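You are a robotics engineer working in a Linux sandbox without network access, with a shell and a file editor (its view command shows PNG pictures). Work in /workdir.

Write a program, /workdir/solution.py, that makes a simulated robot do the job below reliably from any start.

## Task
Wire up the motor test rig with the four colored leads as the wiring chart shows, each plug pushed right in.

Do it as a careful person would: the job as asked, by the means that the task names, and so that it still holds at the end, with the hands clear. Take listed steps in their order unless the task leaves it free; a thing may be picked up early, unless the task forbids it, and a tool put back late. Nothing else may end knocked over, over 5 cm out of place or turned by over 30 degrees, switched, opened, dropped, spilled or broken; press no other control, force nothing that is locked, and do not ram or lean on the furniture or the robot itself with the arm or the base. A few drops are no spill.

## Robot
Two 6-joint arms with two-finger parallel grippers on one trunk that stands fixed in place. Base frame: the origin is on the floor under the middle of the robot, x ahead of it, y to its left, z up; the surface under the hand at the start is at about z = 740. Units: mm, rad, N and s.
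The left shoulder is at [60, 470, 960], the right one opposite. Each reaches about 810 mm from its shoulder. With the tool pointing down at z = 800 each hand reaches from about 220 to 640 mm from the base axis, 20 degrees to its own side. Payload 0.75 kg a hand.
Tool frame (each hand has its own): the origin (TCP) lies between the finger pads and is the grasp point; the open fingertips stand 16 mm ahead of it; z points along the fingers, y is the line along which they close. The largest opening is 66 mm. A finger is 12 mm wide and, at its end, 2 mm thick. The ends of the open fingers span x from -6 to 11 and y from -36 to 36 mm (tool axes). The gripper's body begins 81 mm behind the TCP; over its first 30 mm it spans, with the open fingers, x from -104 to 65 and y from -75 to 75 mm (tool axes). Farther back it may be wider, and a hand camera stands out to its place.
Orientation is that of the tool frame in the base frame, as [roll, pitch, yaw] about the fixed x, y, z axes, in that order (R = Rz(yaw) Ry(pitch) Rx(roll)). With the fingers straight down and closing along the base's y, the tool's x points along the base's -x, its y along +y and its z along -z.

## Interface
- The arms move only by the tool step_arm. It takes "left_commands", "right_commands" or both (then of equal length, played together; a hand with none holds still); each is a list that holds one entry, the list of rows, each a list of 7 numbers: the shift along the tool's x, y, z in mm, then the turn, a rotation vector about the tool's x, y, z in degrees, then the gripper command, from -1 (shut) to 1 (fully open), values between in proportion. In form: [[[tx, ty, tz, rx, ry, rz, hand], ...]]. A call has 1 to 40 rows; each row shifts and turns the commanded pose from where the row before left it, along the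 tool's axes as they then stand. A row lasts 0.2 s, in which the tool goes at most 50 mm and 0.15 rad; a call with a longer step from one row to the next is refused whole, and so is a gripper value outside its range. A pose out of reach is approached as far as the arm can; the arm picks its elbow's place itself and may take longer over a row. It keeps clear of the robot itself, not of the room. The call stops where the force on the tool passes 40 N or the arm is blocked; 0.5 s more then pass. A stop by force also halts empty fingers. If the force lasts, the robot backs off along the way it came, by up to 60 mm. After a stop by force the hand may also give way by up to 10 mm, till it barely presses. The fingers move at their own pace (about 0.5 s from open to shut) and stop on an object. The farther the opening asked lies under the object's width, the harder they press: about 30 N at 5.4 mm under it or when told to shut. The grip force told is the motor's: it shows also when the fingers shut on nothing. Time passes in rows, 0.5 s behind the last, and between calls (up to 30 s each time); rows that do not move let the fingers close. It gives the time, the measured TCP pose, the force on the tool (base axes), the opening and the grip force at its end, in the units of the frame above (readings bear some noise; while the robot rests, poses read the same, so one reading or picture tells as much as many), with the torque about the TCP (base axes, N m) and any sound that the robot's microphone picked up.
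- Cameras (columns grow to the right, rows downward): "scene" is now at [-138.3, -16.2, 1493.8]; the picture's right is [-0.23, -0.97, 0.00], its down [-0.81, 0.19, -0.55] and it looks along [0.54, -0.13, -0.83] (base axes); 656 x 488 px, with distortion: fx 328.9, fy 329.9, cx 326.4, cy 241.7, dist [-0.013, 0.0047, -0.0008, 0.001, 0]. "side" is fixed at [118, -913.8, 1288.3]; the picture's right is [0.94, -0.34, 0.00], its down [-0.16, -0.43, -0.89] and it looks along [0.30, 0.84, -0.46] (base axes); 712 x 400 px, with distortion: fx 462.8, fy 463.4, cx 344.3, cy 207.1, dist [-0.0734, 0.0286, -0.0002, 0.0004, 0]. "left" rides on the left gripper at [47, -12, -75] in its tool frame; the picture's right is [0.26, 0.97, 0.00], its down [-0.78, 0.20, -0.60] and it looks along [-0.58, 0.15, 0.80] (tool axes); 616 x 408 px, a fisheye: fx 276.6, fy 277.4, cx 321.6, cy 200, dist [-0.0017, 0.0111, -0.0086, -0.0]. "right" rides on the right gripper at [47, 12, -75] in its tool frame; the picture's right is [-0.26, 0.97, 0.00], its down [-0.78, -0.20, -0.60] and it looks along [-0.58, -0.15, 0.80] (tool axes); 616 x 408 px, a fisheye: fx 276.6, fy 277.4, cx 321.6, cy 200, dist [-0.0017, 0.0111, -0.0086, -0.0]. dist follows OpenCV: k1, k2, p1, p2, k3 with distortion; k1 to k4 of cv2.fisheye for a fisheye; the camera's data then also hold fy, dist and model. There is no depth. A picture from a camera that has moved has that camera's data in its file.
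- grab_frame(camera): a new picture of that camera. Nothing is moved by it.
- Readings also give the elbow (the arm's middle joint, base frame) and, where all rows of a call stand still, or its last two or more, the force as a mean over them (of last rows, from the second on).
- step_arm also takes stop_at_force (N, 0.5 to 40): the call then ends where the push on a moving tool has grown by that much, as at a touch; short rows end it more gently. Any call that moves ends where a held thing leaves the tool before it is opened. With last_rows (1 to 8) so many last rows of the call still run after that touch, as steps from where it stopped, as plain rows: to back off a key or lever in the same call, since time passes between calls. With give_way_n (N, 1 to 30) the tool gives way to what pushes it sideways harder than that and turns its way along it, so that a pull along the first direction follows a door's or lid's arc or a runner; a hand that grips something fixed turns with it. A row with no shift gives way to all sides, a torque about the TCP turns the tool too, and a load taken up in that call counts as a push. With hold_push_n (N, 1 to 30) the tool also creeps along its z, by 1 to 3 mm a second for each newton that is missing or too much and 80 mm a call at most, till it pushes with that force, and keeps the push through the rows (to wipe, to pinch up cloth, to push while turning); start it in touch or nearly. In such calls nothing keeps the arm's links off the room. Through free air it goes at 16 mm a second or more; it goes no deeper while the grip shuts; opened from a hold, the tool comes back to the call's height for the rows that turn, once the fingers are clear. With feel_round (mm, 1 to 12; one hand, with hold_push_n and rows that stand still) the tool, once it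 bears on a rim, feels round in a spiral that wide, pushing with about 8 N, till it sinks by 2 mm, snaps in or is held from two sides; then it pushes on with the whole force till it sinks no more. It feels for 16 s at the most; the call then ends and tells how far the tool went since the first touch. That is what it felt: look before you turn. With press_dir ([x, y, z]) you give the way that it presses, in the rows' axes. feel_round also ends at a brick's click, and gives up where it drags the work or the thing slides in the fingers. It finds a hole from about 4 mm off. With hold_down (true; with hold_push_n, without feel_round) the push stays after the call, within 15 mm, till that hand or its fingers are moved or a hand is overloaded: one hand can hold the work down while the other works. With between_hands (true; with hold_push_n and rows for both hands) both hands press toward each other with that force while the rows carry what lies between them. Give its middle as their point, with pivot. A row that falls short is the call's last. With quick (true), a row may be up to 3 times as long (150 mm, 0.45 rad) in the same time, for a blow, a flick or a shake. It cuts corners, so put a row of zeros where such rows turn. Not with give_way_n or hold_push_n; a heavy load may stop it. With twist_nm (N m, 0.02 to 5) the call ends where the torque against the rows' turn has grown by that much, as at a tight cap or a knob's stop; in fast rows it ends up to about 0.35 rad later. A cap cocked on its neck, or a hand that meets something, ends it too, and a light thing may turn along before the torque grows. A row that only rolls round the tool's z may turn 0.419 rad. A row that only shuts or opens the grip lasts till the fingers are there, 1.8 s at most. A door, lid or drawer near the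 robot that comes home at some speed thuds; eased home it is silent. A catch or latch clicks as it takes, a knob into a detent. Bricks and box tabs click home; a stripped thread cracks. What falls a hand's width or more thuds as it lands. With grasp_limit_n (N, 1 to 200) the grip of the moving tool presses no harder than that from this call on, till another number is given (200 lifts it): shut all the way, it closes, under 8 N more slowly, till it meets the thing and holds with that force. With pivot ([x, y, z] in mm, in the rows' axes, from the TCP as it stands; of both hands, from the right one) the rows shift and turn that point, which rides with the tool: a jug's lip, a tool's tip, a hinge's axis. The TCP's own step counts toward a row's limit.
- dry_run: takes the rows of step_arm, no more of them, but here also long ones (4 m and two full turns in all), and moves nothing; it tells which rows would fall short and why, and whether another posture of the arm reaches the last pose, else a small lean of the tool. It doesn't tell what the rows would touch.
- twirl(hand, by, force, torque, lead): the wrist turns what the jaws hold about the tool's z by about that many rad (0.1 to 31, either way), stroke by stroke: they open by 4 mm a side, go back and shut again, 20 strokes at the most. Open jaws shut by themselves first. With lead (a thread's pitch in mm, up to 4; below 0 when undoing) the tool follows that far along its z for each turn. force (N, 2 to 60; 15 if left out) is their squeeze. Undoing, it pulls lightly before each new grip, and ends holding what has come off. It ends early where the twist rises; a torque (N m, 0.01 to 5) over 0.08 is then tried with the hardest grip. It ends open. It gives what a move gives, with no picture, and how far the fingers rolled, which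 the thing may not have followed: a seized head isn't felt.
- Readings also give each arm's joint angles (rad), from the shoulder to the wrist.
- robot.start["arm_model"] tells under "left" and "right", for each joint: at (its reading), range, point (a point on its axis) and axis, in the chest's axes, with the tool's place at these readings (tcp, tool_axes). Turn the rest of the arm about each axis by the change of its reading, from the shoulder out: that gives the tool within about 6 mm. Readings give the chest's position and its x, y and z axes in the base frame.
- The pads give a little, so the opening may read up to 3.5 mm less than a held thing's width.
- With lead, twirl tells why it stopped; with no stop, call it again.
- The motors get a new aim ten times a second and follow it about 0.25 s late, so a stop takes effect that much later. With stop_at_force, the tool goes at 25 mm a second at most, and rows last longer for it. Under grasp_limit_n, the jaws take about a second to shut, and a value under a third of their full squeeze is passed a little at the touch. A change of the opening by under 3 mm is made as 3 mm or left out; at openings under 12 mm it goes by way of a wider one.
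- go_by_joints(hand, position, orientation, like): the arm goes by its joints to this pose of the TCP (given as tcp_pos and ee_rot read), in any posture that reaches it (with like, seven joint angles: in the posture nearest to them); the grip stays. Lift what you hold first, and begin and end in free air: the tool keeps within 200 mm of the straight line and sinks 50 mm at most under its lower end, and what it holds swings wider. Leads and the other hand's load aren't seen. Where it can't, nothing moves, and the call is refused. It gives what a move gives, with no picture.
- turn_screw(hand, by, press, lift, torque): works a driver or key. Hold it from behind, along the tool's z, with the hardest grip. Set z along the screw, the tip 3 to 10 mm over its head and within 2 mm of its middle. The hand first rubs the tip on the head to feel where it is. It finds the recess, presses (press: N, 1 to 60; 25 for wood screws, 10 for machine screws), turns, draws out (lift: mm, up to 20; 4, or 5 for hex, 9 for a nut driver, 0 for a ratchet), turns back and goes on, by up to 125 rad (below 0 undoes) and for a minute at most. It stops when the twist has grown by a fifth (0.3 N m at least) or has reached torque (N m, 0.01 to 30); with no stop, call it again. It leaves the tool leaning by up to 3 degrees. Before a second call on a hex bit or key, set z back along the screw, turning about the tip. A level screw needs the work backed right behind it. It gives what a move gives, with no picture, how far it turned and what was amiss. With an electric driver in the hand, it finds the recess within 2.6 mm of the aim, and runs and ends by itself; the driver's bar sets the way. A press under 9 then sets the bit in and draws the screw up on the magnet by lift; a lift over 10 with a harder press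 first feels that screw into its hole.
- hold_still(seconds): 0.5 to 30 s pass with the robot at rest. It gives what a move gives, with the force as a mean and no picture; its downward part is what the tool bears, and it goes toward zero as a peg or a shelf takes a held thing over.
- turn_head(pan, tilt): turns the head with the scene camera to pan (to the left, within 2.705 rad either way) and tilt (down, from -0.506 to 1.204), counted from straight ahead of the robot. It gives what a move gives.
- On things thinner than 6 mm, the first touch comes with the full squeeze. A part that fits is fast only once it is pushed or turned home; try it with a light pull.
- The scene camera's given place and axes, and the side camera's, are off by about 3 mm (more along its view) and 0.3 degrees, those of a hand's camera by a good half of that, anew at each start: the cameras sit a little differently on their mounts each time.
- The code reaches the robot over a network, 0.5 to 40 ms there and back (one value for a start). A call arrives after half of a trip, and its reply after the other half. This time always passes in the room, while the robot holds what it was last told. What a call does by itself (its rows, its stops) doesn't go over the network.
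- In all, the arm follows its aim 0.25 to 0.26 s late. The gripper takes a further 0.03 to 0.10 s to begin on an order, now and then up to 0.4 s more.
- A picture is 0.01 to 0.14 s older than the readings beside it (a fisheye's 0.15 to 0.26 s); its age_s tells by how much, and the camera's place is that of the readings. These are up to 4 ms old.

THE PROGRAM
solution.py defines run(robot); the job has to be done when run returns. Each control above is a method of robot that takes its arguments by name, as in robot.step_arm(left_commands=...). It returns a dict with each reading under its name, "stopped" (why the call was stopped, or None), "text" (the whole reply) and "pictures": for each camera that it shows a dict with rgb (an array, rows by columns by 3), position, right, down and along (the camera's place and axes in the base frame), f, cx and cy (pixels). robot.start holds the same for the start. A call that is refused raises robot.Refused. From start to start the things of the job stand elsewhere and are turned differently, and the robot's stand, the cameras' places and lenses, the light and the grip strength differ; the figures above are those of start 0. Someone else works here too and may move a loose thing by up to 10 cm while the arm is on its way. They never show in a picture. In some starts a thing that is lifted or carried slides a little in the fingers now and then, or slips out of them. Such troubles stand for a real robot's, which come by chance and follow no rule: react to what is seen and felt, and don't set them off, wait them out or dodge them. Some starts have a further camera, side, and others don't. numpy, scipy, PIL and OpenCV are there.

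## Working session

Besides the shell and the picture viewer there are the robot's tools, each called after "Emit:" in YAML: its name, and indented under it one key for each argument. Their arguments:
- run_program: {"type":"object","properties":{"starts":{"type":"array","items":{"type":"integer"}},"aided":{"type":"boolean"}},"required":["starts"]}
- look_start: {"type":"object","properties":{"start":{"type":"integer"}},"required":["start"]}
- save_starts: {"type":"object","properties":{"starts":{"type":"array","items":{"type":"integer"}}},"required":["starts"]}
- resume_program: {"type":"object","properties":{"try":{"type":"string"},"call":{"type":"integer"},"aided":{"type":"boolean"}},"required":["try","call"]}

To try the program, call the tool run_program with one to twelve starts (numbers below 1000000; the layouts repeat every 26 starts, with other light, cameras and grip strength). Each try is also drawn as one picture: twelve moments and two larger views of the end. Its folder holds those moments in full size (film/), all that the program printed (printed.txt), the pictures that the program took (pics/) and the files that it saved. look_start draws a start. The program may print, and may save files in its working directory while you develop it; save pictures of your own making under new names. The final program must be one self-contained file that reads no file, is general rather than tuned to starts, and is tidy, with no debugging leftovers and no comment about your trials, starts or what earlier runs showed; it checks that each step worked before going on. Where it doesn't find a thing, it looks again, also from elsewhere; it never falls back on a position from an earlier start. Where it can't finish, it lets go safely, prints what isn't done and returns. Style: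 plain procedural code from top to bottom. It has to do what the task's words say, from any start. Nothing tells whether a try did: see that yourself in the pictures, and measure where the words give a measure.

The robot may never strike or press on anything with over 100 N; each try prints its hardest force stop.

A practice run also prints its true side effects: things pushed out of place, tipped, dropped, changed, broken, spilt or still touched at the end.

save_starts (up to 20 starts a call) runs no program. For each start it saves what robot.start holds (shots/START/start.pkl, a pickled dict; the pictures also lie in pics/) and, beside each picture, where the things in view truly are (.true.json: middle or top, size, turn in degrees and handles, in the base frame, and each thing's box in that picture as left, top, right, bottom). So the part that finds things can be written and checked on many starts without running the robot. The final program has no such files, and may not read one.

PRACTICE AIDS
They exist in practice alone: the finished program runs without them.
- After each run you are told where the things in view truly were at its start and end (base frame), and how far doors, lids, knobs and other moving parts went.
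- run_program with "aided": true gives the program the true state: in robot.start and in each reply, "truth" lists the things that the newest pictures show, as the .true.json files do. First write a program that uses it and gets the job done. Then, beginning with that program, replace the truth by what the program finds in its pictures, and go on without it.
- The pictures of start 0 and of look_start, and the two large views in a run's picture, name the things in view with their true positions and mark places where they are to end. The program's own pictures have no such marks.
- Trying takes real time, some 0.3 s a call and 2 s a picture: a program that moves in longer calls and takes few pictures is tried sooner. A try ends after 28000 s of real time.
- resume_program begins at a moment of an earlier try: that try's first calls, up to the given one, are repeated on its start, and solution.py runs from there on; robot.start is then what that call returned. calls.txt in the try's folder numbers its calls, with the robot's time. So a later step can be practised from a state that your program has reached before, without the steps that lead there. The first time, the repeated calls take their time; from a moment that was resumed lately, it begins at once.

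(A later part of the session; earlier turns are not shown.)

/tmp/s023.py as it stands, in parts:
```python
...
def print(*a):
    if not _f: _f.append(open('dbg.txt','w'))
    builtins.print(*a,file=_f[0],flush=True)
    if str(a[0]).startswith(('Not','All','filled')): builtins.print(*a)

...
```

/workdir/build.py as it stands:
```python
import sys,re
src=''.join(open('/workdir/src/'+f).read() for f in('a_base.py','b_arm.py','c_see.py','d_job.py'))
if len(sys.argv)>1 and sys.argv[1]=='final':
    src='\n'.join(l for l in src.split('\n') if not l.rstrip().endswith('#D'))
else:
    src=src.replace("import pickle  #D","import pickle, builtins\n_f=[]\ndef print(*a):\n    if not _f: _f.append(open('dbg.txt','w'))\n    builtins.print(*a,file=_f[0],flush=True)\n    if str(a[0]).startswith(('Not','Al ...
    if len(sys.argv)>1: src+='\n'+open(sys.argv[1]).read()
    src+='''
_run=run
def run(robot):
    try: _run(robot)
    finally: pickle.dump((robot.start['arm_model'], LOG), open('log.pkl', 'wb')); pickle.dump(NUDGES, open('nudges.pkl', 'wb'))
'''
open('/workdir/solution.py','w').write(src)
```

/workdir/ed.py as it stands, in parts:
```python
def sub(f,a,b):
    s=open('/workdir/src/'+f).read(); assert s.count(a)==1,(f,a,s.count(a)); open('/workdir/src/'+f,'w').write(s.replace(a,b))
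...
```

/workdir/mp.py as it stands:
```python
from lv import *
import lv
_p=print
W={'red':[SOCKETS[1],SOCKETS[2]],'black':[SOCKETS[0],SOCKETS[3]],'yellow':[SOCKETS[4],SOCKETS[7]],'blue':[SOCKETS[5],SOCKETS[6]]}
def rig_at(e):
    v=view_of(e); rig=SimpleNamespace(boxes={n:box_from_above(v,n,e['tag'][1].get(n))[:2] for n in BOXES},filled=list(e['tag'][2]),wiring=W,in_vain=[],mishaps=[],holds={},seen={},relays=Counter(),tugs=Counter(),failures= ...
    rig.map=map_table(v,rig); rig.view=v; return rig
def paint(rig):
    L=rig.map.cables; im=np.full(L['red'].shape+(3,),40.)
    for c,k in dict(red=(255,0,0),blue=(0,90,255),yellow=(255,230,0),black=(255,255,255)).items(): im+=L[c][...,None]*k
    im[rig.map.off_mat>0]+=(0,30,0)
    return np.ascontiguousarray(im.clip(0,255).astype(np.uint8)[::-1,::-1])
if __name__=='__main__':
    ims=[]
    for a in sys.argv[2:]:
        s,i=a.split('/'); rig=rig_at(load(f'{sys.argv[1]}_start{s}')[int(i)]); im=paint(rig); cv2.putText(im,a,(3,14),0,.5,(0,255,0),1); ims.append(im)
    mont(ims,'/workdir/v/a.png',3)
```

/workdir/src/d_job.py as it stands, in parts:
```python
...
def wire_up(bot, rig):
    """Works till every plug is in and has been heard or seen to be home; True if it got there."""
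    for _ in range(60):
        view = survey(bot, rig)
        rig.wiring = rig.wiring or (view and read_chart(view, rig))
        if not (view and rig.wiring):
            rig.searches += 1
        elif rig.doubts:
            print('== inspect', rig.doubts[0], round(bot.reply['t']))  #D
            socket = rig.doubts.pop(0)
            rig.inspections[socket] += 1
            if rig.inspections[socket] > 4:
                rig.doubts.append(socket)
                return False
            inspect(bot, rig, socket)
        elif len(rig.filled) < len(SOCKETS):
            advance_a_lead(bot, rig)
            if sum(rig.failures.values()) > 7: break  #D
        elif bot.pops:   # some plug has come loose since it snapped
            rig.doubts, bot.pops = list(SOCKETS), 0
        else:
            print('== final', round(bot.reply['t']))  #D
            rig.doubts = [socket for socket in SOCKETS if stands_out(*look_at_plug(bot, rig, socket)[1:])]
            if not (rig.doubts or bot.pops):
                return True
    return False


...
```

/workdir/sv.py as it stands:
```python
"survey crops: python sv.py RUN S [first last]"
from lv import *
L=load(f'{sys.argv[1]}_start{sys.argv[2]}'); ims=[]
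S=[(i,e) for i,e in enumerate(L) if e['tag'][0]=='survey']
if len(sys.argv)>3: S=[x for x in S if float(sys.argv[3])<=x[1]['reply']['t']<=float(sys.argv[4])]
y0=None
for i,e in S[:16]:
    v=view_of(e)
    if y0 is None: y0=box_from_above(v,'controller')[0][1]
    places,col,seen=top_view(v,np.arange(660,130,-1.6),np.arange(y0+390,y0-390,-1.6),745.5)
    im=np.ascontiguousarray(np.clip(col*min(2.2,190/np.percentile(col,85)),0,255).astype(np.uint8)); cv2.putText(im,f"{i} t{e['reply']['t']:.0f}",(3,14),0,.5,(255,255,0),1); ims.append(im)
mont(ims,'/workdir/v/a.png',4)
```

```bash
cd /workdir && python sv.py 038 44 380 470 && python pt.py 038 44 37 39 42 43 34 31 46 2>&1 | cut -c1-1500
```

```text
44: 0/0:blu r(428,8,-20)OUT Bc4 11s | 10/1:blu r(426,-98,0)M1c1 2s | 19/2:red l(376,96,-10)IN+c3 3s | 28/3:red l(406,180,10)+c2 1s | 37/4:yelTUG l(272,134,-40)>(330,40,-40)c-4 1s | 41/4:yel NONE 1s | 42/4:yel NONE 1s | 43/4:yel NONE 1s | 47/4:yel r(378,50,29)M2c1 1s | 56/5:yel r(278,20,110)OUT Ac3 2s | 66/6:bla r(426,-228,10)>(338,72,29)c7 1s | 70/6:bla l(342,92,50)-c1 0s | 79/7:bla l(310,148,-100)IN-c4 3s
37: 0/0:blu r(420,-48,-20)OUT Bc2 10s | 9/1:blu r(392,-134,-29)M1c1 2s | 18/2:red r(430,-8,29)>(338,120,59)c6 5s | 22/2:red l(338,116,90)>(410,24,0)c5 3s | 32/3:red l(406,102,40)+c2 1s | 44/4:yel l(432,228,0)>(314,-96,-59)c5 1s | 48/4:yel r(314,-100,-70)M2c1 1s | 57/5:yel r(300,-34,100)OUT Ac3 2s | 66/6:bla r(360,-214,10)>(314,72,59)c5 3s | 70/6:bla l(266,74,29)>(338,24,0)c5 1s | 75/6:bla l(266,74,29)>(338,24,0)c5 1s | 80/6:bla l(266,74,29)>(338,24,0)c5 1s | 84/6:bla l(266,76,29)>(314,96,59)c5 3s | 95/7:bla l(276,104,100)-c3 1s | 101/7:bla l(352,52,29)-c1 1s | 114/7:bla l(460,202,20)-c6 1s | 127/7:bla l(450,228,29)-c1 1s | 140/7:bla l(404,230,40)-c1 1s | 153/7:bla l(456,208,20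)-c4 1s | 166/7:bla l(432,230,29)-c1 1s
39: 0/0:red l(328,56,20)+c3 12s | 9/1:red l(372,-14,-40)IN+c1 4s | 13/1:red l(372,-14,-40)IN+c1 4s | 17/1:red l(372,-14,-40)IN+c1 4s | 21/1:red l(336,80,-70)IN+c3 3s | 30/2:blu r(380,-82,-20)M1c1 2s | 43/3:bluTUG rb(346,-52,-119)>(370,-160,-119)c-5 2s | 47/3:bluTUG rb(352,-62,-119)>(370,-160,-119)c-5 1s | 51/3:blu r(412,-54,80)OUT Bc5 2s | 63/3:blu r(444,-124,0)OUT Bc1 2s | 75/3:blu r(420,-76,10)OUT Bc1 2s | 87/3:blu r(442,-124,0)OUT Bc1 2s | 99/3:blu r(420,-74,10)OUT Bc1 2s | 111/3:blu r(440,-126,0)OUT Bc1 2s
42: 0/0:red l(464,118,-10)+c2 12s | 1/0:red l(466,118,-10)+c2 3s | 10/1:red l(446,30,-29)IN+c2 3s | 20/2:blu r(440,-36,10)OUT Bc2 2s | 30/3:blu r(454,-126,10)M1c1 1s | 39/4:blaTUG r(356,-188,-170)>(270,-260,-170)c-4 2s | 41/4:blaTUG r(356,-188,-170)>(270,-260,-170)c-4 2s | 44/4:blaTUG r(356,-188,-170)>(270,-260,-170)c-4 2s | 46/4:blaTUG r(356,-188,-170)>(270,-260,-170)c-4 1s | 50/4:blaTUG r(356,-188,-170)>(270,-260,-170)c-4 1s | 59/5:yel r(288,-36,130)OUT Ac3 3s | 68/6:blaTUG r(356,-188,-170)>(270,-260,-170)c-4 1s | 71/6:blaTUG r(356,-188,-170)>(270,-260,-170)c-4 1s | 75/6:blaTUG r(356,-188,-170)>(270,-260,-170)c-4 1s | 79/6:bla r(352,-232,0)>(314,72,59)c5 2s | 82/6:bla r(352,-232,0)>(314,72,59)c5 2s | 85/6:bla r(352,-232,0)>(314,72,59)c5 2s
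43: 0/0:red l(422,68,-20)+c2 16s | 9/1:red l(386,-14,-40)IN+c2 3s | 18/2:blu r(440,-170,-20)M1c1 2s | 27/3:blu r(458,-76,29)OUT Bc3 2s | 36/4:blaTUG r(330,-224,-180)>(250,-300,-180)c-5 2s | 38/4:blaTUG r(322,-224,-180)>(270,-320,-180)c-5 2s | 40/4:blaTUG r(332,-224,-180)>(250,-300,-180)c-5 2s | 44/4:bla r(332,-298,-10)>(314,0,-59)c5 2s | 48/4:bla l(258,64,70)>(314,0,0)c6 3s | 52/4:bla l(258,64,70)>(314,0,0)c6 3s | 56/4:bla l(258,64,70)>(314,0,0)c6 4s | 60/4:bla l(258,64,70)>(314,0,0)c6 4s | 64/4:bla l(258,64,70)>(314,0,0)c6 3s | 68/4:bla lb(256,60,70)>(410,168,90)c6 4s | 77/5:yel r(274,-88,90)OUT Ac4 3s | 86/6:bla lb(258,64,70)>(314,144,59)c5 3s | 92/6:bla lb(258,64,70)>(314,144,59)c5 3s | 96/6:bla lb(258,64,70)>(314,144,59)c5 3s
34: 0/0:red l(402,66,0)IN+c2 16s | 9/1:red l(402,154,0)+c2 2s | 13/1:red l(462,150,0)+c2 2s | 22/2:blu r(390,-86,-29)M1c1 3s | 31/3:blu r(434,-16,50)OUT Bc4 2s | 40/4:yel l(346,220,-20)>(290,-24,0)c6 2s | 44/4:yel l(266,-48,-29)>(338,24,29)c5 1s | 48/4:yel l(266,-48,-29)>(338,24,29)c5 1s | 52/4:yel l(266,-48,-29)>(338,24,29)c5 1s | 56/4:yel r(272,-56,-20)>(410,0,29)c5 3s | 60/4:yel r(272,-56,-20)>(410,0,29)c5 3s | 70/5:yel r(272,-80,-80)M2c1 1s | 79/6:bla r(338,-206,10)>(314,48,0)c5 2s | 83/6:bla l(270,66,40)>(314,24,29)c5 1s | 87/6:bla l(270,66,40)>(314,24,29)c5 1s | 91/6:bla l(270,66,40)>(314,24,29)c5 1s | 95/6:bla l(272,66,40)-c4 4s | 99/6:bla l(270,64,40)>(410,24,-29)c5 4s | 108/7:bla l(266,90,90)-c2 1s
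31: 0/0:red l(352,102,0)+c3 14s | 9/1:red l(368,16,-50)IN+c2 4s | 18/2:blu r(376,-92,20)OUT Bc1 4s | 27/3:blu r(408,-174,10)M1c1 1s | 37/4:bla r(330,-168,29)>(314,24,-29)c5 2s | 41/4:bla r(330,-168,29)>(314,24,-29)c5 3s | 45/4:bla l(292,50,40)-c3 1s | 54/5:bla l(262,48,-90)IN-c3 4s | 63/6:yel l(354,276,10)>(314,-24,29)c5 2s | 67/6:yel r(268,-66,-59)M2c4 1s | 71/6:yel r(268,-66,-59)M2c4 1s | 75/6:yel r(268,-66,-59)M2c4 0s | 79/6:yel r(268,48,-59)>(314,-24,0)c5 1s | 83/6:yel r(320,-22,-29)M2c1 1s | 92/7:yel r(274,-126,90)OUT Ac3 4s
46: 0/0:blu r(398,-46,-10)OUT Bc1 13s | 9/1:blu r(386,-140,-29)M1c1 2s | 18/2:red l(362,20,-20)+c2 2s | 27/3:red l(290,94,-90)IN+c2 3s | 36/4:yel l(402,256,10)>(290,-72,-59)c5 3s | 40/4:yel r(266,-44,-70)M2c4 1s | 49/5:yel r(312,-26,90)OUT Ac2 4s | 58/6:bla r(360,-190,-10)>(362,48,29)c5 3s | 62/6:bla r(360,-190,-10)>(362,48,29)c5 2s | 66/6:bla l(266,84,59)>(338,48,29)c5 1s | 70/6:bla l(266,84,59)>(338,48,29)c5 1s | 74/6:bla l(266,84,59)>(338,48,29)c5 1s | 78/6:bla l(266,84,59)>(338,48,29)c5 1s | 81/6:bla l(266,84,59)>(338,48,29)c5 1s | 85/6:bla l(366,64,59)-c2 3s | 98/6:bla l(458,34,10)-c6 1s | 110/6:bla l(446,242,0)-c1 2s | 119/7:bla l(278,50,-90)IN-c3 3s
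```

View /workdir/v/a.png

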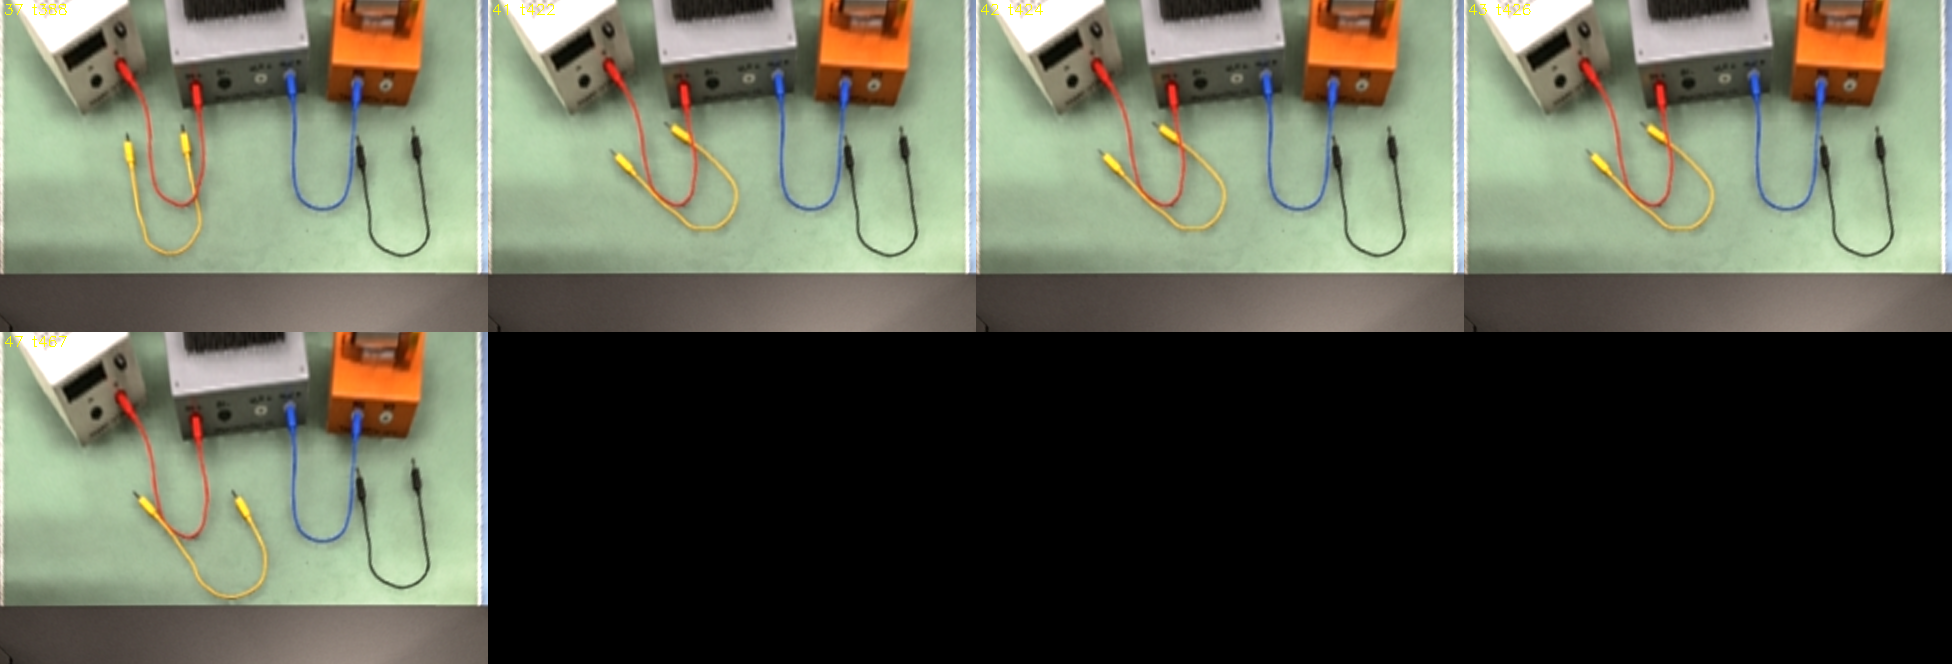

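```bash
cd /workdir && cat > rl.py <<'E'
import sys,glob,re,numpy as np
np.set_printoptions(precision=0,suppress=True)
for d in sorted(sum([glob.glob('runs/%s_start*'%r) for r in sys.argv[1:]],[])):
    plan=None;wait=None
    for l in open(d+'/dbg.txt'):
        if l.startswith(' plan'):
            m=re.match(r' plan (\w+) \[(.*?)\] (-?\d+) tilt (\S+) (\w+) .*array\(\[(.*?)\]\), (-?\d+)',l)
            plan=m and (m[1],np.array(m[2].split(),float)[:2],int(m[3]),np.array(m[6].split(','),float)[:2],int(m[7]),m[5])
        elif l.startswith('RESULT relay'): wait=plan
        elif l.startswith('== ') and wait:
            c=[(np.array(a.split(','),float),int(h)) for a,h in re.findall(r'array\(\[(.*?)\]\), (-?\d+)',l)]
            if c:
                p,h=min(c,key=lambda c:np.linalg.norm(c[0]-wait[3])); print(d[5:],l.split()[1],wait[0],wait[5],'from',wait[1],wait[2],'to',wait[3],wait[4],'got',p,h,'shift',p-wait[3],h-wait[4])
            wait=None
E
python rl.py 038
```

```text
038_start28 yellow left False from [420. 300.] -20 to [290. -72.] -60 got [286. -80.] -70 shift [-4. -8.] -10
038_start28 black right False from [ 476. -332.] 30 to [290.  48.] 0 got [290.  64.] 40 shift [ 0. 16.] 40
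038_start31 black right False from [ 378. -244.] 30 to [290.  48.] 30 got [292.  50.] 40 shift [2. 2.] 10
038_start31 yellow left False from [354. 276.] 10 to [266. -72.] -30 got [268. -66.] -60 shift [2. 6.] -30
038_start31 yellow left False from [268.  48.] -60 to [314. -24.] 0 got [320. -22.] -30 shift [6. 2.] -30
038_start34 yellow left False from [346. 220.] -20 to [266. -48.] -30 got [266. -48.] -30 shift [0. 0.] 0
038_start34 yellow left False from [324. 192.] 30 to [338.  24.] 60 got [342.  22.] 10 shift [ 4. -2.] -50
038_start34 black right False from [ 338. -206.] 10 to [266.  72.] 30 got [270.  66.] 40 shift [ 4. -6.] 10
038_start34 black right False from [ 318. -192.] -40 to [338.  48.] 30 got [334.  36.] 50 shift [ -4. -12.] 20
038_start36 yellow left False from [384. 288.] -10 to [290. -48.] -30 got [292. -42.] -50 shift [2. 6.] -20
038_start36 black right False from [ 448. -286.] 0 to [314.  72.] 60 got [308.  74.] 80 shift [-6.  2.] 20
038_start37 red right False from [430.  -8.] 30 to [338. 120.] 60 got [338. 116.] 90 shift [ 0. -4.] 30
038_start37 yellow left False from [432. 228.] 0 to [314. -96.] -60 got [ 314. -100.] -70 shift [ 0. -4.] -10
038_start37 black right False from [ 360. -214.] 10 to [266.  72.] 30 got [266.  74.] 30 shift [0. 2.] 0
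038_start37 black right False from [ 312. -174.] -30 to [314.  24.] 0 got [314.  30.] 30 shift [0. 6.] 30
038_start37 black right False from [278.  99.] 101 to [338.  24.] 0 got [352.  52.] 30 shift [14. 28.] 30
038_start40 yellow left False from [414. 248.] 10 to [290. -72.] -60 got [286. -76.] -70 shift [-4. -4.] -10
038_start40 black right False from [ 500. -318.] 10 to [290.  72.] 30 got [284.  86.] 50 shift [-6. 14.] 20
038_start42 yellow left False from [428. 222.] 20 to [290. -48.] 0 got [298. -56.] -10 shift [ 8. -8.] -10
038_start43 black right False from [ 332. -298.] -10 to [266.  48.] 0 got [258.  64.] 70 shift [-8. 16.] 70
038_start43 yellow left False from [394. 188.] 20 to [290. -72.] -60 got [286. -78.] -60 shift [-4. -6.] 0
038_start44 black right False from [ 426. -228.] 10 to [338.  72.] 30 got [342.  92.] 50 shift [ 4. 20.] 20
038_start46 yellow left False from [402. 256.] 10 to [266. -48.] -60 got [266. -44.] -70 shift [0. 4.] -10
038_start46 black right False from [ 346. -280.] -10 to [266.  72.] 30 got [266.  84.] 60 shift [ 0. 12.] 30
038_start48 yellow left False from [404. 238.] 20 to [290. -72.] -60 got [288. -70.] -60 shift [-2.  2.] 0
038_start48 black right False from [ 398. -322.] -10 to [290.  48.] 30 got [284.  58.] 70 shift [-6. 10.] 40
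```

```bash
cd /workdir && python - <<'E'
from ed import *
sub('d_job.py',"if sum(rig.failures.values()) > 7: break  #D","if sum(rig.failures.values()) > 11: break  #D")
E
python build.py && cp -r src src_040 && python -c "import solution"
```

```text
(no output)
```

Emit:
run_program:
  starts: [26,27,29,30,32,33,35,38,41,45,47,49]
  aided: true

```text
start 26: the program ran to its end; ended at 964 s after 706 calls; force stops 0; side effects: none; picture: runs/040_start26/film.png
truly, at the start (base frame, mm): red lead middle [295.0, -43.0, 744.0]; red plug middle [400.0, 11.0, 745.0], turned -85.0 degrees; red plug middle [407.0, -79.0, 745.0], turned -85.0 degrees; black lead middle [343.0, -412.0, 743.0]; black plug middle [441.0, -349.0, 745.0], turned -80.0 degrees; black plug middle [458.0, -437.0, 745.0], turned -80.0 degrees; yellow lead middle [312.0, 26.0, 743.0]; yellow plug middle [426.0, 53.0, 745.0], turned -99.0 degrees; yellow plug middle [412.0, -36.0, 745.0], turned -99.0 degrees; blue lead middle [359.0, -179.0, 743.0]; blue plug middle [459.0, -117.0, 745.0], turned -81.0 degrees; blue plug middle [473.0, -206.0, 745.0], turned -81.0 degrees; bench supply middle [590.0, 99.0, 796.0], turned -89.0 degrees; speed controller middle [584.0, -95.0, 789.0], turned -90.0 degrees; motor stand middle [630.0, -294.0, 806.0], turned -84.0 degrees; distance sensor middle [468.0, 375.0, 763.0], turned -90.0 degrees
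truly, at the end (base frame, mm): red lead middle [409.0, 28.0, 761.0]; red plug middle [519.0, 76.0, 780.0], turned -89.0 degrees; red plug middle [510.0, -26.0, 780.0], turned -89.0 degrees; black lead middle [474.0, -4.0, 776.0]; black plug middle [511.0, -70.0, 780.0], turned -89.0 degrees; black plug middle [518.0, 120.0, 780.0], turned -89.0 degrees; yellow lead middle [451.0, -250.0, 766.0]; yellow plug middle [512.0, -126.0, 780.0], turned -89.0 degrees; yellow plug middle [565.0, -337.0, 780.0], turned -78.0 degrees; blue lead middle [435.0, -252.0, 760.0]; blue plug middle [513.0, -170.0, 780.0], turned -89.0 degrees; blue plug middle [556.0, -294.0, 780.0], turned -78.0 degrees; rover controller middle [339.0, 403.0, 749.0], turned -98.0 degrees; gear motor middle [338.0, 498.0, 751.0], turned -175.0 degrees; distance sensor middle [468.0, 375.0, 763.0], turned -90.0 degrees; lithium cell middle [474.0, 432.0, 755.0], turned -90.0 degrees
All eight plugs are home.

start 27: the program ran to its end; ended at 1013 s after 727 calls; force stops 0; side effects: none; picture: runs/040_start27/film.png
truly, at the start (base frame, mm): red lead middle [283.0, -22.0, 743.0]; red plug middle [373.0, 52.0, 745.0], turned -73.0 degrees; red plug middle [399.0, -34.0, 745.0], turned -73.0 degrees; black lead middle [298.0, -318.0, 743.0]; black plug middle [406.0, -273.0, 745.0], turned -90.0 degrees; black plug middle [406.0, -363.0, 745.0], turned -90.0 degrees; yellow lead middle [287.0, 221.0, 743.0]; yellow plug middle [404.0, 234.0, 745.0], turned -106.0 degrees; yellow plug middle [379.0, 148.0, 745.0], turned -106.0 degrees; blue lead middle [262.0, -165.0, 743.0]; blue plug middle [379.0, -152.0, 745.0], turned -106.0 degrees; blue plug middle [354.0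, -238.0, 745.0], turned -106.0 degrees; bench supply middle [520.0, 104.0, 796.0], turned -91.0 degrees; speed controller middle [534.0, -88.0, 789.0], turned -93.0 degrees; motor stand middle [555.0, -300.0, 806.0], turned -93.0 degrees; distance sensor middle [418.0, 375.0, 763.0], turned -90.0 degrees
truly, at the end (base frame, mm): red lead middle [370.0, 47.0, 753.0]; red plug middle [441.0, 47.0, 745.0], turned -150.0 degrees; red plug middle [448.0, 81.0, 780.0], turned -90.0 degrees; black lead middle [360.0, 25.0, 762.0]; black plug middle [463.0, -69.0, 780.0], turned 91.0 degrees; black plug middle [449.0, 125.0, 780.0], turned 90.0 degrees; yellow lead middle [376.0, -229.0, 765.0]; yellow plug middle [464.0, -125.0, 780.0], turned -88.0 degrees; yellow plug middle [481.0, -319.0, 780.0], turned -93.0 degrees; blue lead middle [370.0, -224.0, 760.0]; blue plug middle [467.0, -169.0, 780.0], turned -88.0 degrees; blue plug middle [483.0, -275.0, 780.0], turned -93.0 degrees; rover controller middle [289.0, 403.0, 749.0], turned -98.0 degrees; gear motor middle [288.0, 498.0, 751.0], turned -175.0 degrees; distance sensor middle [418.0, 375.0, 763.0], turned -90.0 degrees; lithium cell middle [424.0, 432.0, 755.0], turned -90.0 degrees
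Not done: controller IN+

start 29: the program ran to its end; ended at 912 s after 683 calls; force stops 0; side effects: none; picture: runs/040_start29/film.png
truly, at the start (base frame, mm): red lead middle [324.0, 43.0, 744.0]; red plug middle [431.0, 90.0, 745.0], turned -88.0 degrees; red plug middle [433.0, 0.0, 745.0], turned -89.0 degrees; black lead middle [260.0, -199.0, 743.0]; black plug middle [376.0, -218.0, 745.0], turned -122.0 degrees; black plug middle [328.0, -294.0, 745.0], turned -122.0 degrees; yellow lead middle [316.0, 277.0, 743.0]; yellow plug middle [432.0, 259.0, 745.0], turned -121.0 degrees; yellow plug middle [385.0, 182.0, 745.0], turned -121.0 degrees; blue lead middle [309.0, 15.0, 743.0]; blue plug middle [422.0, 51.0, 745.0], turned -91.0 degrees; blue plug middle [412.0, -39.0, 745.0], turned -97.0 degrees; motor stand middle [544.0, -236.0, 806.0], turned -116.0 degrees; bench supply middle [569.0, 198.0, 796.0], turned -85.0 degrees; speed controller middle [563.0, 3.0, 789.0], turned -89.0 degrees; distance sensor middle [418.0, 475.0, 763.0], turned -90.0 degrees
truly, at the end (base frame, mm): red lead middle [405.0, 136.0, 762.0]; red plug middle [485.0, 76.0, 780.0], turned -90.0 degrees; red plug middle [500.0, 170.0, 780.0], turned -85.0 degrees; black lead middle [393.0, 125.0, 762.0]; black plug middle [487.0, 32.0, 780.0], turned 90.0 degrees; black plug middle [496.0, 214.0, 780.0], turned 95.0 degrees; yellow lead middle [380.0, -110.0, 764.0]; yellow plug middle [466.0, -225.0, 780.0], turned 65.0 degrees; yellow plug middle [486.0, -25.0, 780.0], turned 90.0 degrees; blue lead middle [384.0, -111.0, 764.0]; blue plug middle [487.0, -68.0, 780.0], turned -90.0 degrees; blue plug middle [485.0, -185.0, 780.0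], turned -115.0 degrees; rover controller middle [289.0, 503.0, 749.0], turned -98.0 degrees; distance sensor middle [418.0, 475.0, 763.0], turned -90.0 degrees; lithium cell middle [424.0, 532.0, 755.0], turned -90.0 degrees; gear motor middle [288.0, 598.0, 751.0], turned -175.0 degrees
truly, parts that move: motor pinion turns from 0 (shut) to 360 (open) degrees: 0 at the start, 0 to 0 on the way, 0 at the end
All eight plugs are home.

start 30: the program ran to its end; ended at 1218 s after 928 calls; force stops 0; side effects: none; picture: runs/040_start30/film.png
truly, at the start (base frame, mm): red lead middle [292.0, 38.0, 743.0]; red plug middle [408.0, 57.0, 745.0], turned -104.0 degrees; red plug middle [387.0, -31.0, 745.0], turned -104.0 degrees; black lead middle [300.0, -411.0, 743.0]; black plug middle [377.0, -323.0, 745.0], turned -64.0 degrees; black plug middle [417.0, -404.0, 745.0], turned -64.0 degrees; yellow lead middle [247.0, 101.0, 744.0]; yellow plug middle [323.0, 189.0, 745.0], turned -63.0 degrees; yellow plug middle [364.0, 110.0, 746.0], turned -65.0 degrees; blue lead middle [325.0, -231.0, 743.0]; blue plug middle [403.0, -144.0, 745.0], turned -65.0 degrees; blue plug middle [442.0, -225.0, 745.0], turned -64.0 degrees; bench supply middle [550.0, 105.0, 796.0], turned -97.0 degrees; motor stand middle [568.0, -290.0, 806.0], turned -100.0 degrees; speed controller middle [560.0, -88.0, 789.0], turned -88.0 degrees; distance sensor middle [418.0, 375.0, 763.0], turned -90.0 degrees
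truly, at the end (base frame, mm): red lead middle [382.0, 28.0, 761.0]; red plug middle [477.0, 92.0, 780.0], turned -97.0 degrees; red plug middle [492.0, -27.0, 780.0], turned -82.0 degrees; black lead middle [374.0, 179.0, 764.0]; black plug middle [482.0, 136.0, 780.0], turned -98.0 degrees; black plug middle [323.0, 54.0, 748.0], turned 169.0 degrees; yellow lead middle [397.0, -214.0, 764.0]; yellow plug middle [488.0, -299.0, 780.0], turned 80.0 degrees; yellow plug middle [505.0, -127.0, 780.0], turned 60.0 degrees; blue lead middle [398.0, -206.0, 764.0]; blue plug middle [513.0, -170.0, 780.0], turned -82.0 degrees; blue plug middle [495.0, -256.0, 780.0], turned -99.0 degrees; rover controller middle [289.0, 403.0, 749.0], turned -98.0 degrees; gear motor middle [288.0, 498.0, 751.0], turned -175.0 degrees; distance sensor middle [418.0, 375.0, 763.0], turned -90.0 degrees; lithium cell middle [424.0, 432.0, 755.0], turned -90.0 degrees
Not done: controller IN-

start 32: the program ran to its end; ended at 1046 s after 826 calls; force stops 0; side effects: none; picture: runs/040_start32/film.png
truly, at the start (base frame, mm): red lead middle [347.0, -87.0, 744.0]; red plug middle [448.0, -34.0, 745.0], turned -85.0 degrees; red plug middle [461.0, -123.0, 745.0], turned -87.0 degrees; black lead middle [348.0, -281.0, 743.0]; black plug middle [455.0, -231.0, 745.0], turned -87.0 degrees; black plug middle [459.0, -321.0, 745.0], turned -87.0 degrees; yellow lead middle [316.0, 99.0, 743.0]; yellow plug middle [423.0, 145.0, 745.0], turned -89.0 degrees; yellow plug middle [425.0, 55.0, 745.0], turned -89.0 degrees; blue lead middle [338.0, -133.0, 743.0]; blue plug middle [444.0, -85.0, 745.0], turned -87.0 degrees; blue plug middle [448.0, -174.0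, 745.0], turned -88.0 degrees; bench supply middle [618.0, 136.0, 796.0], turned -88.0 degrees; speed controller middle [597.0, -64.0, 789.0], turned -101.0 degrees; motor stand middle [591.0, -274.0, 806.0], turned -111.0 degrees
truly, at the end (base frame, mm): red lead middle [436.0, 68.0, 761.0]; red plug middle [547.0, 111.0, 780.0], turned -88.0 degrees; red plug middle [536.0, 15.0, 780.0], turned -98.0 degrees; black lead middle [438.0, 71.0, 767.0]; black plug middle [530.0, -29.0, 780.0], turned 82.0 degrees; black plug middle [546.0, 155.0, 780.0], turned 92.0 degrees; yellow lead middle [429.0, -155.0, 801.0]; yellow plug middle [511.0, -271.0, 780.0], turned -109.0 degrees; yellow plug middle [522.0, -85.0, 780.0], turned 82.0 degrees; blue lead middle [417.0, -169.0, 761.0]; blue plug middle [515.0, -128.0, 780.0], turned -98.0 degrees; blue plug middle [526.0, -229.0, 780.0], turned -109.0 degrees; rover controller middle [339.0, 453.0, 749.0], turned -98.0 degrees; gear motor middle [338.0, 548.0, 751.0], turned -175.0 degrees; distance sensor middle [468.0, 425.0, 763.0], turned -90.0 degrees; lithium cell middle [474.0, 482.0, 755.0], turned -90.0 degrees
truly, parts that move: motor pinion turns from 0 (shut) to 360 (open) degrees: 0 at the start, 0 to 0 on the way, 0 at the end
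All eight plugs are home.

start 33: the program ran to its end; ended at 1122 s after 848 calls; force stops 0; side effects: none; picture: runs/040_start33/film.png
truly, at the start (base frame, mm): red lead middle [325.0, -36.0, 743.0]; red plug middle [409.0, 46.0, 745.0], turned -68.0 degrees; red plug middle [442.0, -38.0, 745.0], turned -68.0 degrees; black lead middle [360.0, -257.0, 744.0]; black plug middle [474.0, -284.0, 745.0], turned -125.0 degrees; black plug middle [422.0, -357.0, 745.0], turned -126.0 degrees; yellow lead middle [361.0, 251.0, 743.0]; yellow plug middle [478.0, 267.0, 745.0], turned -105.0 degrees; yellow plug middle [454.0, 180.0, 745.0], turned -105.0 degrees; blue lead middle [367.0, -181.0, 743.0]; blue plug middle [479.0, -144.0, 745.0], turned -94.0 degrees; blue plug middle [470.0, -232.0, 746.0], turned -95.0 degrees; bench supply middle [597.0, 157.0, 796.0], turned -89.0 degrees; speed controller middle [606.0, -52.0, 789.0], turned -98.0 degrees; distance sensor middle [468.0, 425.0, 763.0], turned -90.0 degrees; motor stand middle [614.0, -275.0, 806.0], turned -123.0 degrees
truly, at the end (base frame, mm): red lead middle [429.0, 82.0, 761.0]; red plug middle [526.0, 134.0, 780.0], turned -89.0 degrees; red plug middle [541.0, 26.0, 780.0], turned -96.0 degrees; black lead middle [441.0, 68.0, 766.0]; black plug middle [525.0, 178.0, 780.0], turned 89.0 degrees; black plug middle [536.0, -18.0, 780.0], turned -97.0 degrees; yellow lead middle [438.0, -151.0, 762.0]; yellow plug middle [530.0, -73.0, 780.0], turned -96.0 degrees; yellow plug middle [540.0, -254.0, 780.0], turned -123.0 degrees; blue lead middle [447.0, -142.0, 759.0]; blue plug middle [525.0, -117.0, 780.0], turned -96.0 degrees; blue plug middle [564.0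, -217.0, 780.0], turned -123.0 degrees; rover controller middle [339.0, 453.0, 749.0], turned -98.0 degrees; gear motor middle [338.0, 548.0, 751.0], turned -175.0 degrees; distance sensor middle [468.0, 425.0, 763.0], turned -90.0 degrees; lithium cell middle [474.0, 482.0, 755.0], turned -90.0 degrees
truly, parts that move: motor pinion turns from 0 (shut) to 360 (open) degrees: 0 at the start, 0 to 0 on the way, 0 at the end
All eight plugs are home.

start 35: the program ran to its end; ended at 928 s after 711 calls; force stops 0; side effects: none; picture: runs/040_start35/film.png
truly, at the start (base frame, mm): red lead middle [248.0, 163.0, 743.0]; red plug middle [365.0, 148.0, 745.0], turned -120.0 degrees; red plug middle [320.0, 70.0, 745.0], turned -120.0 degrees; black lead middle [244.0, -226.0, 743.0]; black plug middle [340.0, -159.0, 745.0], turned -78.0 degrees; black plug middle [359.0, -247.0, 745.0], turned -78.0 degrees; yellow lead middle [241.0, 303.0, 743.0]; yellow plug middle [358.0, 296.0, 745.0], turned -116.0 degrees; yellow plug middle [319.0, 215.0, 745.0], turned -116.0 degrees; blue lead middle [253.0, -15.0, 743.0]; blue plug middle [370.0, -30.0, 745.0], turned -120.0 degrees; blue plug middle [325.0, -108.0, 745.0], turned -120.0 degrees; speed controller middle [514.0, 52.0, 789.0], turned -93.0 degrees; motor stand middle [516.0, -170.0, 806.0], turned -104.0 degrees; bench supply middle [515.0, 250.0, 796.0], turned -97.0 degrees; wiring chart middle [712.0, 54.0, 873.0], turned -91.0 degrees
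truly, at the end (base frame, mm): red lead middle [346.0, 131.0, 764.0]; red plug middle [441.0, 219.0, 780.0], turned -89.0 degrees; red plug middle [433.0, 121.0, 780.0], turned -90.0 degrees; black lead middle [339.0, 173.0, 769.0]; black plug middle [434.0, 77.0, 780.0], turned 90.0 degrees; black plug middle [442.0, 263.0, 780.0], turned 91.0 degrees; yellow lead middle [339.0, -74.0, 763.0]; yellow plug middle [434.0, 21.0, 780.0], turned -127.0 degrees; yellow plug middle [437.0, -172.0, 780.0], turned -104.0 degrees; blue lead middle [334.0, -67.0, 766.0]; blue plug middle [433.0, -23.0, 780.0], turned -90.0 degrees; blue plug middle [446.0, -129.0, 780.0], turned -104.0 degrees; red thumb nut middle [384.0, -558.0, 837.0], turned -90.0 degrees; distance sensor middle [368.0, 525.0, 763.0], turned -90.0 degrees; motor pinion middle [384.0, -588.0, 781.0], turned to 0.0 degrees (shut 0.0, open 360.0); rover controller middle [239.0, 553.0, 749.0], turned -98.0 degrees
truly, parts that move: motor pinion turns from 0 (shut) to 360 (open) degrees: 0 at the start, 0 to 0 on the way, 0 at the end
All eight plugs are home.

start 38: the program ran to its end; ended at 1293 s after 1004 calls; force stops 0; side effects: none; picture: runs/040_start38/film.png
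truly, at the start (base frame, mm): red lead middle [332.0, -51.0, 744.0]; red plug middle [439.0, 7.0, 745.0], turned -81.0 degrees; red plug middle [441.0, -88.0, 745.0], turned -85.0 degrees; black lead middle [343.0, -387.0, 743.0]; black plug middle [435.0, -314.0, 745.0], turned -74.0 degrees; black plug middle [460.0, -400.0, 745.0], turned -74.0 degrees; yellow lead middle [337.0, 186.0, 743.0]; yellow plug middle [451.0, 160.0, 745.0], turned -125.0 degrees; yellow plug middle [399.0, 87.0, 745.0], turned -125.0 degrees; blue lead middle [309.0, -129.0, 744.0]; blue plug middle [426.0, -131.0, 746.0], turned -112.0 degrees; blue plug middle [389.0, -215.0, 745.0], turned -116.0 degrees; bench supply middle [577.0, 114.0, 796.0], turned -85.0 degrees; speed controller middle [599.0, -98.0, 789.0], turned -90.0 degrees; motor stand middle [613.0, -320.0, 806.0], turned -99.0 degrees; distance sensor middle [468.0, 375.0, 763.0], turned -90.0 degrees
truly, at the end (base frame, mm): red lead middle [416.0, 18.0, 759.0]; red plug middle [508.0, 88.0, 780.0], turned -86.0 degrees; red plug middle [529.0, -25.0, 780.0], turned -91.0 degrees; black lead middle [427.0, 36.0, 765.0]; black plug middle [504.0, 132.0, 780.0], turned -85.0 degrees; black plug middle [529.0, -69.0, 780.0], turned -106.0 degrees; yellow lead middle [436.0, -227.0, 762.0]; yellow plug middle [527.0, -125.0, 780.0], turned -90.0 degrees; yellow plug middle [533.0, -332.0, 780.0], turned -98.0 degrees; blue lead middle [432.0, -216.0, 765.0]; blue plug middle [527.0, -169.0, 780.0], turned -91.0 degrees; blue plug middle [539.0, -288.0, 780.0], turned -91.0 degrees; rover controller middle [339.0, 403.0, 749.0], turned -98.0 degrees; gear motor middle [338.0, 498.0, 751.0], turned -175.0 degrees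; distance sensor middle [468.0, 375.0, 763.0], turned -90.0 degrees; lithium cell middle [474.0, 432.0, 755.0], turned -90.0 degrees
truly, parts that move: motor pinion turns from 0 (shut) to 360 (open) degrees: 0 at the start, 0 to 0 on the way, 0 at the end
All eight plugs are home.

start 41: the program ran to its end; ended at 852 s after 660 calls; force stops 0; side effects: none; picture: runs/040_start41/film.png
truly, at the start (base frame, mm): red lead middle [284.0, 59.0, 743.0]; red plug middle [390.0, 108.0, 745.0], turned -88.0 degrees; red plug middle [394.0, 18.0, 745.0], turned -88.0 degrees; black lead middle [299.0, -341.0, 743.0]; black plug middle [372.0, -249.0, 745.0], turned -61.0 degrees; black plug middle [415.0, -328.0, 745.0], turned -61.0 degrees; yellow lead middle [339.0, 348.0, 743.0]; yellow plug middle [456.0, 352.0, 745.0], turned -111.0 degrees; yellow plug middle [425.0, 268.0, 745.0], turned -111.0 degrees; blue lead middle [311.0, -82.0, 743.0]; blue plug middle [413.0, -25.0, 745.0], turned -84.0 degrees; blue plug middle [423.0, -114.0, 745.0], turned -84.0 degrees; bench supply middle [570.0, 208.0, 796.0], turned -94.0 degrees; speed controller middle [580.0, -9.0, 789.0], turned -99.0 degrees
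truly, at the end (base frame, mm): red lead middle [402.0, 136.0, 760.0]; red plug middle [496.0, 192.0, 780.0], turned -94.0 degrees; red plug middle [515.0, 74.0, 780.0], turned -99.0 degrees; black lead middle [412.0, 146.0, 766.0]; black plug middle [500.0, 235.0, 780.0], turned -94.0 degrees; black plug middle [509.0, 31.0, 780.0], turned -104.0 degrees; yellow lead middle [409.0, -127.0, 765.0]; yellow plug middle [500.0, -25.0, 780.0], turned 25.0 degrees; yellow plug middle [501.0, -225.0, 780.0], turned -92.0 degrees; blue lead middle [395.0, -123.0, 760.0]; blue plug middle [494.0, -68.0, 780.0], turned -99.0 degrees; blue plug middle [502.0, -182.0, 780.0], turned -92.0 degrees; rover controller middle [289.0, 503.0, 749.0], turned -98.0 degrees; distance sensor middle [418.0, 475.0, 763.0], turned -90.0 degrees; red thumb nut middle [434.0, -608.0, 837.0], turned -90.0 degrees; lithium cell middle [424.0, 532.0, 755.0], turned -90.0 degrees
truly, parts that move: motor pinion turns from 0 (shut) to 360 (open) degrees: 0 at the start, 0 to 0 on the way, 0 at the end
All eight plugs are home.

start 45: the program ran to its end; ended at 1041 s after 793 calls; force stops 0; side effects: none; picture: runs/040_start45/film.png
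truly, at the start (base frame, mm): red lead middle [341.0, 180.0, 743.0]; red plug middle [446.0, 232.0, 745.0], turned -86.0 degrees; red plug middle [452.0, 143.0, 745.0], turned -86.0 degrees; black lead middle [264.0, -73.0, 743.0]; black plug middle [350.0, 6.0, 745.0], turned -69.0 degrees; black plug middle [381.0, -77.0, 746.0], turned -71.0 degrees; yellow lead middle [360.0, 333.0, 743.0]; yellow plug middle [475.0, 359.0, 745.0], turned -100.0 degrees; yellow plug middle [459.0, 270.0, 745.0], turned -100.0 degrees; blue lead middle [374.0, -116.0, 743.0]; blue plug middle [429.0, -12.0, 745.0], turned -51.0 degrees; blue plug middle [486.0, -82.0, 745.0], turned -51.0 degrees; bench supply middle [611.0, 304.0, 796.0], turned -100.0 degrees; motor stand middle [614.0, -114.0, 806.0], turned -94.0 degrees; speed controller middle [599.0, 102.0, 789.0], turned -90.0 degrees; distance sensor middle [468.0, 575.0, 763.0], turned -90.0 degrees
truly, at the end (base frame, mm): red lead middle [442.0, 229.0, 760.0]; red plug middle [537.0, 292.0, 780.0], turned -99.0 degrees; red plug middle [535.0, 181.0, 780.0], turned -92.0 degrees; black lead middle [443.0, 248.0, 766.0]; black plug middle [543.0, 336.0, 780.0], turned -99.0 degrees; black plug middle [532.0, 137.0, 780.0], turned -92.0 degrees; yellow lead middle [447.0, -32.0, 767.0]; yellow plug middle [537.0, -134.0, 780.0], turned 87.0 degrees; yellow plug middle [532.0, 81.0, 780.0], turned -127.0 degrees; blue lead middle [434.0, -22.0, 760.0]; blue plug middle [530.0, 37.0, 780.0], turned -92.0 degrees; blue plug middle [539.0, -90.0, 780.0], turned -93.0 degrees; red thumb nut middle [484.0, -508.0, 837.0], turned -90.0 degrees; motor pinion middle [484.0, -538.0, 781.0], turned to 0.0 degrees (shut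 0.0, open 360.0); rover controller middle [339.0, 603.0, 749.0], turned -98.0 degrees; bridge bar middle [484.0, -610.0, 826.0], turned -90.0 degrees
truly, parts that move: motor pinion turns from 0 (shut) to 360 (open) degrees: 0 at the start, 0 to 0 on the way, 0 at the end
All eight plugs are home.

start 47: the program ran to its end; ended at 983 s after 744 calls; force stops 0; side effects: none; picture: runs/040_start47/film.png
truly, at the start (base frame, mm): red lead middle [348.0, -7.0, 745.0]; red plug middle [440.0, 61.0, 745.0], turned -76.0 degrees; red plug middle [463.0, -26.0, 745.0], turned -76.0 degrees; black lead middle [316.0, -364.0, 743.0]; black plug middle [396.0, -278.0, 745.0], turned -65.0 degrees; black plug middle [434.0, -360.0, 745.0], turned -65.0 degrees; yellow lead middle [250.0, 90.0, 742.0]; yellow plug middle [363.0, 121.0, 745.0], turned -97.0 degrees; yellow plug middle [352.0, 32.0, 745.0], turned -97.0 degrees; blue lead middle [325.0, -168.0, 743.0]; blue plug middle [421.0, -100.0, 745.0], turned -77.0 degrees; blue plug middle [440.0, -188.0, 745.0], turned -77.0 degrees; bench supply middle [585.0, 158.0, 796.0], turned -74.0 degrees; motor stand middle [585.0, -284.0, 806.0], turned -112.0 degrees; speed controller middle [621.0, -59.0, 789.0], turned -87.0 degrees; distance sensor middle [468.0, 425.0, 763.0], turned -90.0 degrees
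truly, at the end (base frame, mm): red lead middle [430.0, 49.0, 762.0]; red plug middle [522.0, 119.0, 780.0], turned -75.0 degrees; red plug middle [545.0, 11.0, 780.0], turned -88.0 degrees; black lead middle [435.0, 50.0, 759.0]; black plug middle [511.0, 161.0, 780.0], turned -75.0 degrees; black plug middle [546.0, -34.0, 780.0], turned -88.0 degrees; yellow lead middle [431.0, -167.0, 763.0]; yellow plug middle [549.0, -89.0, 780.0], turned -88.0 degrees; yellow plug middle [508.0, -277.0, 780.0], turned -112.0 degrees; blue lead middle [434.0, -166.0, 761.0]; blue plug middle [550.0, -133.0, 780.0], turned -88.0 degrees; blue plug middle [524.0, -236.0, 780.0], turned -112.0 degrees; rover controller middle [339.0, 453.0, 749.0], turned -98.0 degrees; gear motor middle [338.0, 548.0, 751.0], turned -175.0 degrees; distance sensor middle [468.0, 425.0, 763.0], turned -90.0 degrees; lithium cell middle [474.0, 482.0, 755.0], turned -90.0 degrees
All eight plugs are home.

start 49: the program ran to its end; ended at 1007 s after 735 calls; force stops 0; side effects: none; picture: runs/040_start49/film.png
truly, at the start (base frame, mm): red lead middle [305.0, 143.0, 743.0]; red plug middle [417.0, 178.0, 745.0], turned -96.0 degrees; red plug middle [408.0, 88.0, 745.0], turned -96.0 degrees; black lead middle [330.0, -233.0, 743.0]; black plug middle [419.0, -156.0, 745.0], turned -72.0 degrees; black plug middle [447.0, -242.0, 745.0], turned -72.0 degrees; yellow lead middle [392.0, 393.0, 743.0]; yellow plug middle [509.0, 404.0, 745.0], turned -107.0 degrees; yellow plug middle [482.0, 318.0, 745.0], turned -107.0 degrees; blue lead middle [359.0, -12.0, 743.0]; blue plug middle [476.0, -2.0, 745.0], turned -108.0 degrees; blue plug middle [448.0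, -88.0, 745.0], turned -108.0 degrees; speed controller middle [587.0, 50.0, 789.0], turned -90.0 degrees; bench supply middle [619.0, 244.0, 796.0], turned -94.0 degrees; motor stand middle [625.0, -148.0, 806.0], turned -96.0 degrees; distance sensor middle [468.0, 525.0, 763.0], turned -90.0 degrees
truly, at the end (base frame, mm): red lead middle [430.0, 188.0, 761.0]; red plug middle [548.0, 225.0, 780.0], turned -93.0 degrees; red plug middle [521.0, 127.0, 780.0], turned -93.0 degrees; black lead middle [438.0, 189.0, 767.0]; black plug middle [519.0, 83.0, 780.0], turned 87.0 degrees; black plug middle [552.0, 269.0, 780.0], turned 87.0 degrees; yellow lead middle [437.0, -76.0, 765.0]; yellow plug middle [517.0, 27.0, 780.0], turned -89.0 degrees; yellow plug middle [546.0, -162.0, 780.0], turned -96.0 degrees; blue lead middle [429.0, -72.0, 760.0]; blue plug middle [515.0, -17.0, 780.0], turned -93.0 degrees; blue plug middle [550.0, -119.0, 780.0], turned -96.0 degrees; red thumb nut middle [484.0, -558.0, 837.0], turned -90.0 degrees; rover controller middle [339.0, 553.0, 749.0], turned -98.0 degrees; distance sensor middle [468.0, 525.0, 763.0], turned -90.0 degrees; motor pinion middle [484.0, -588.0, 781.0], turned to 0.0 degrees (shut 0.0, open 360.0)
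truly, parts that move: motor pinion turns from 0 (shut) to 360 (open) degrees: 0 at the start, 0 to 0 on the way, 0 at the end
All eight plugs are home.
```

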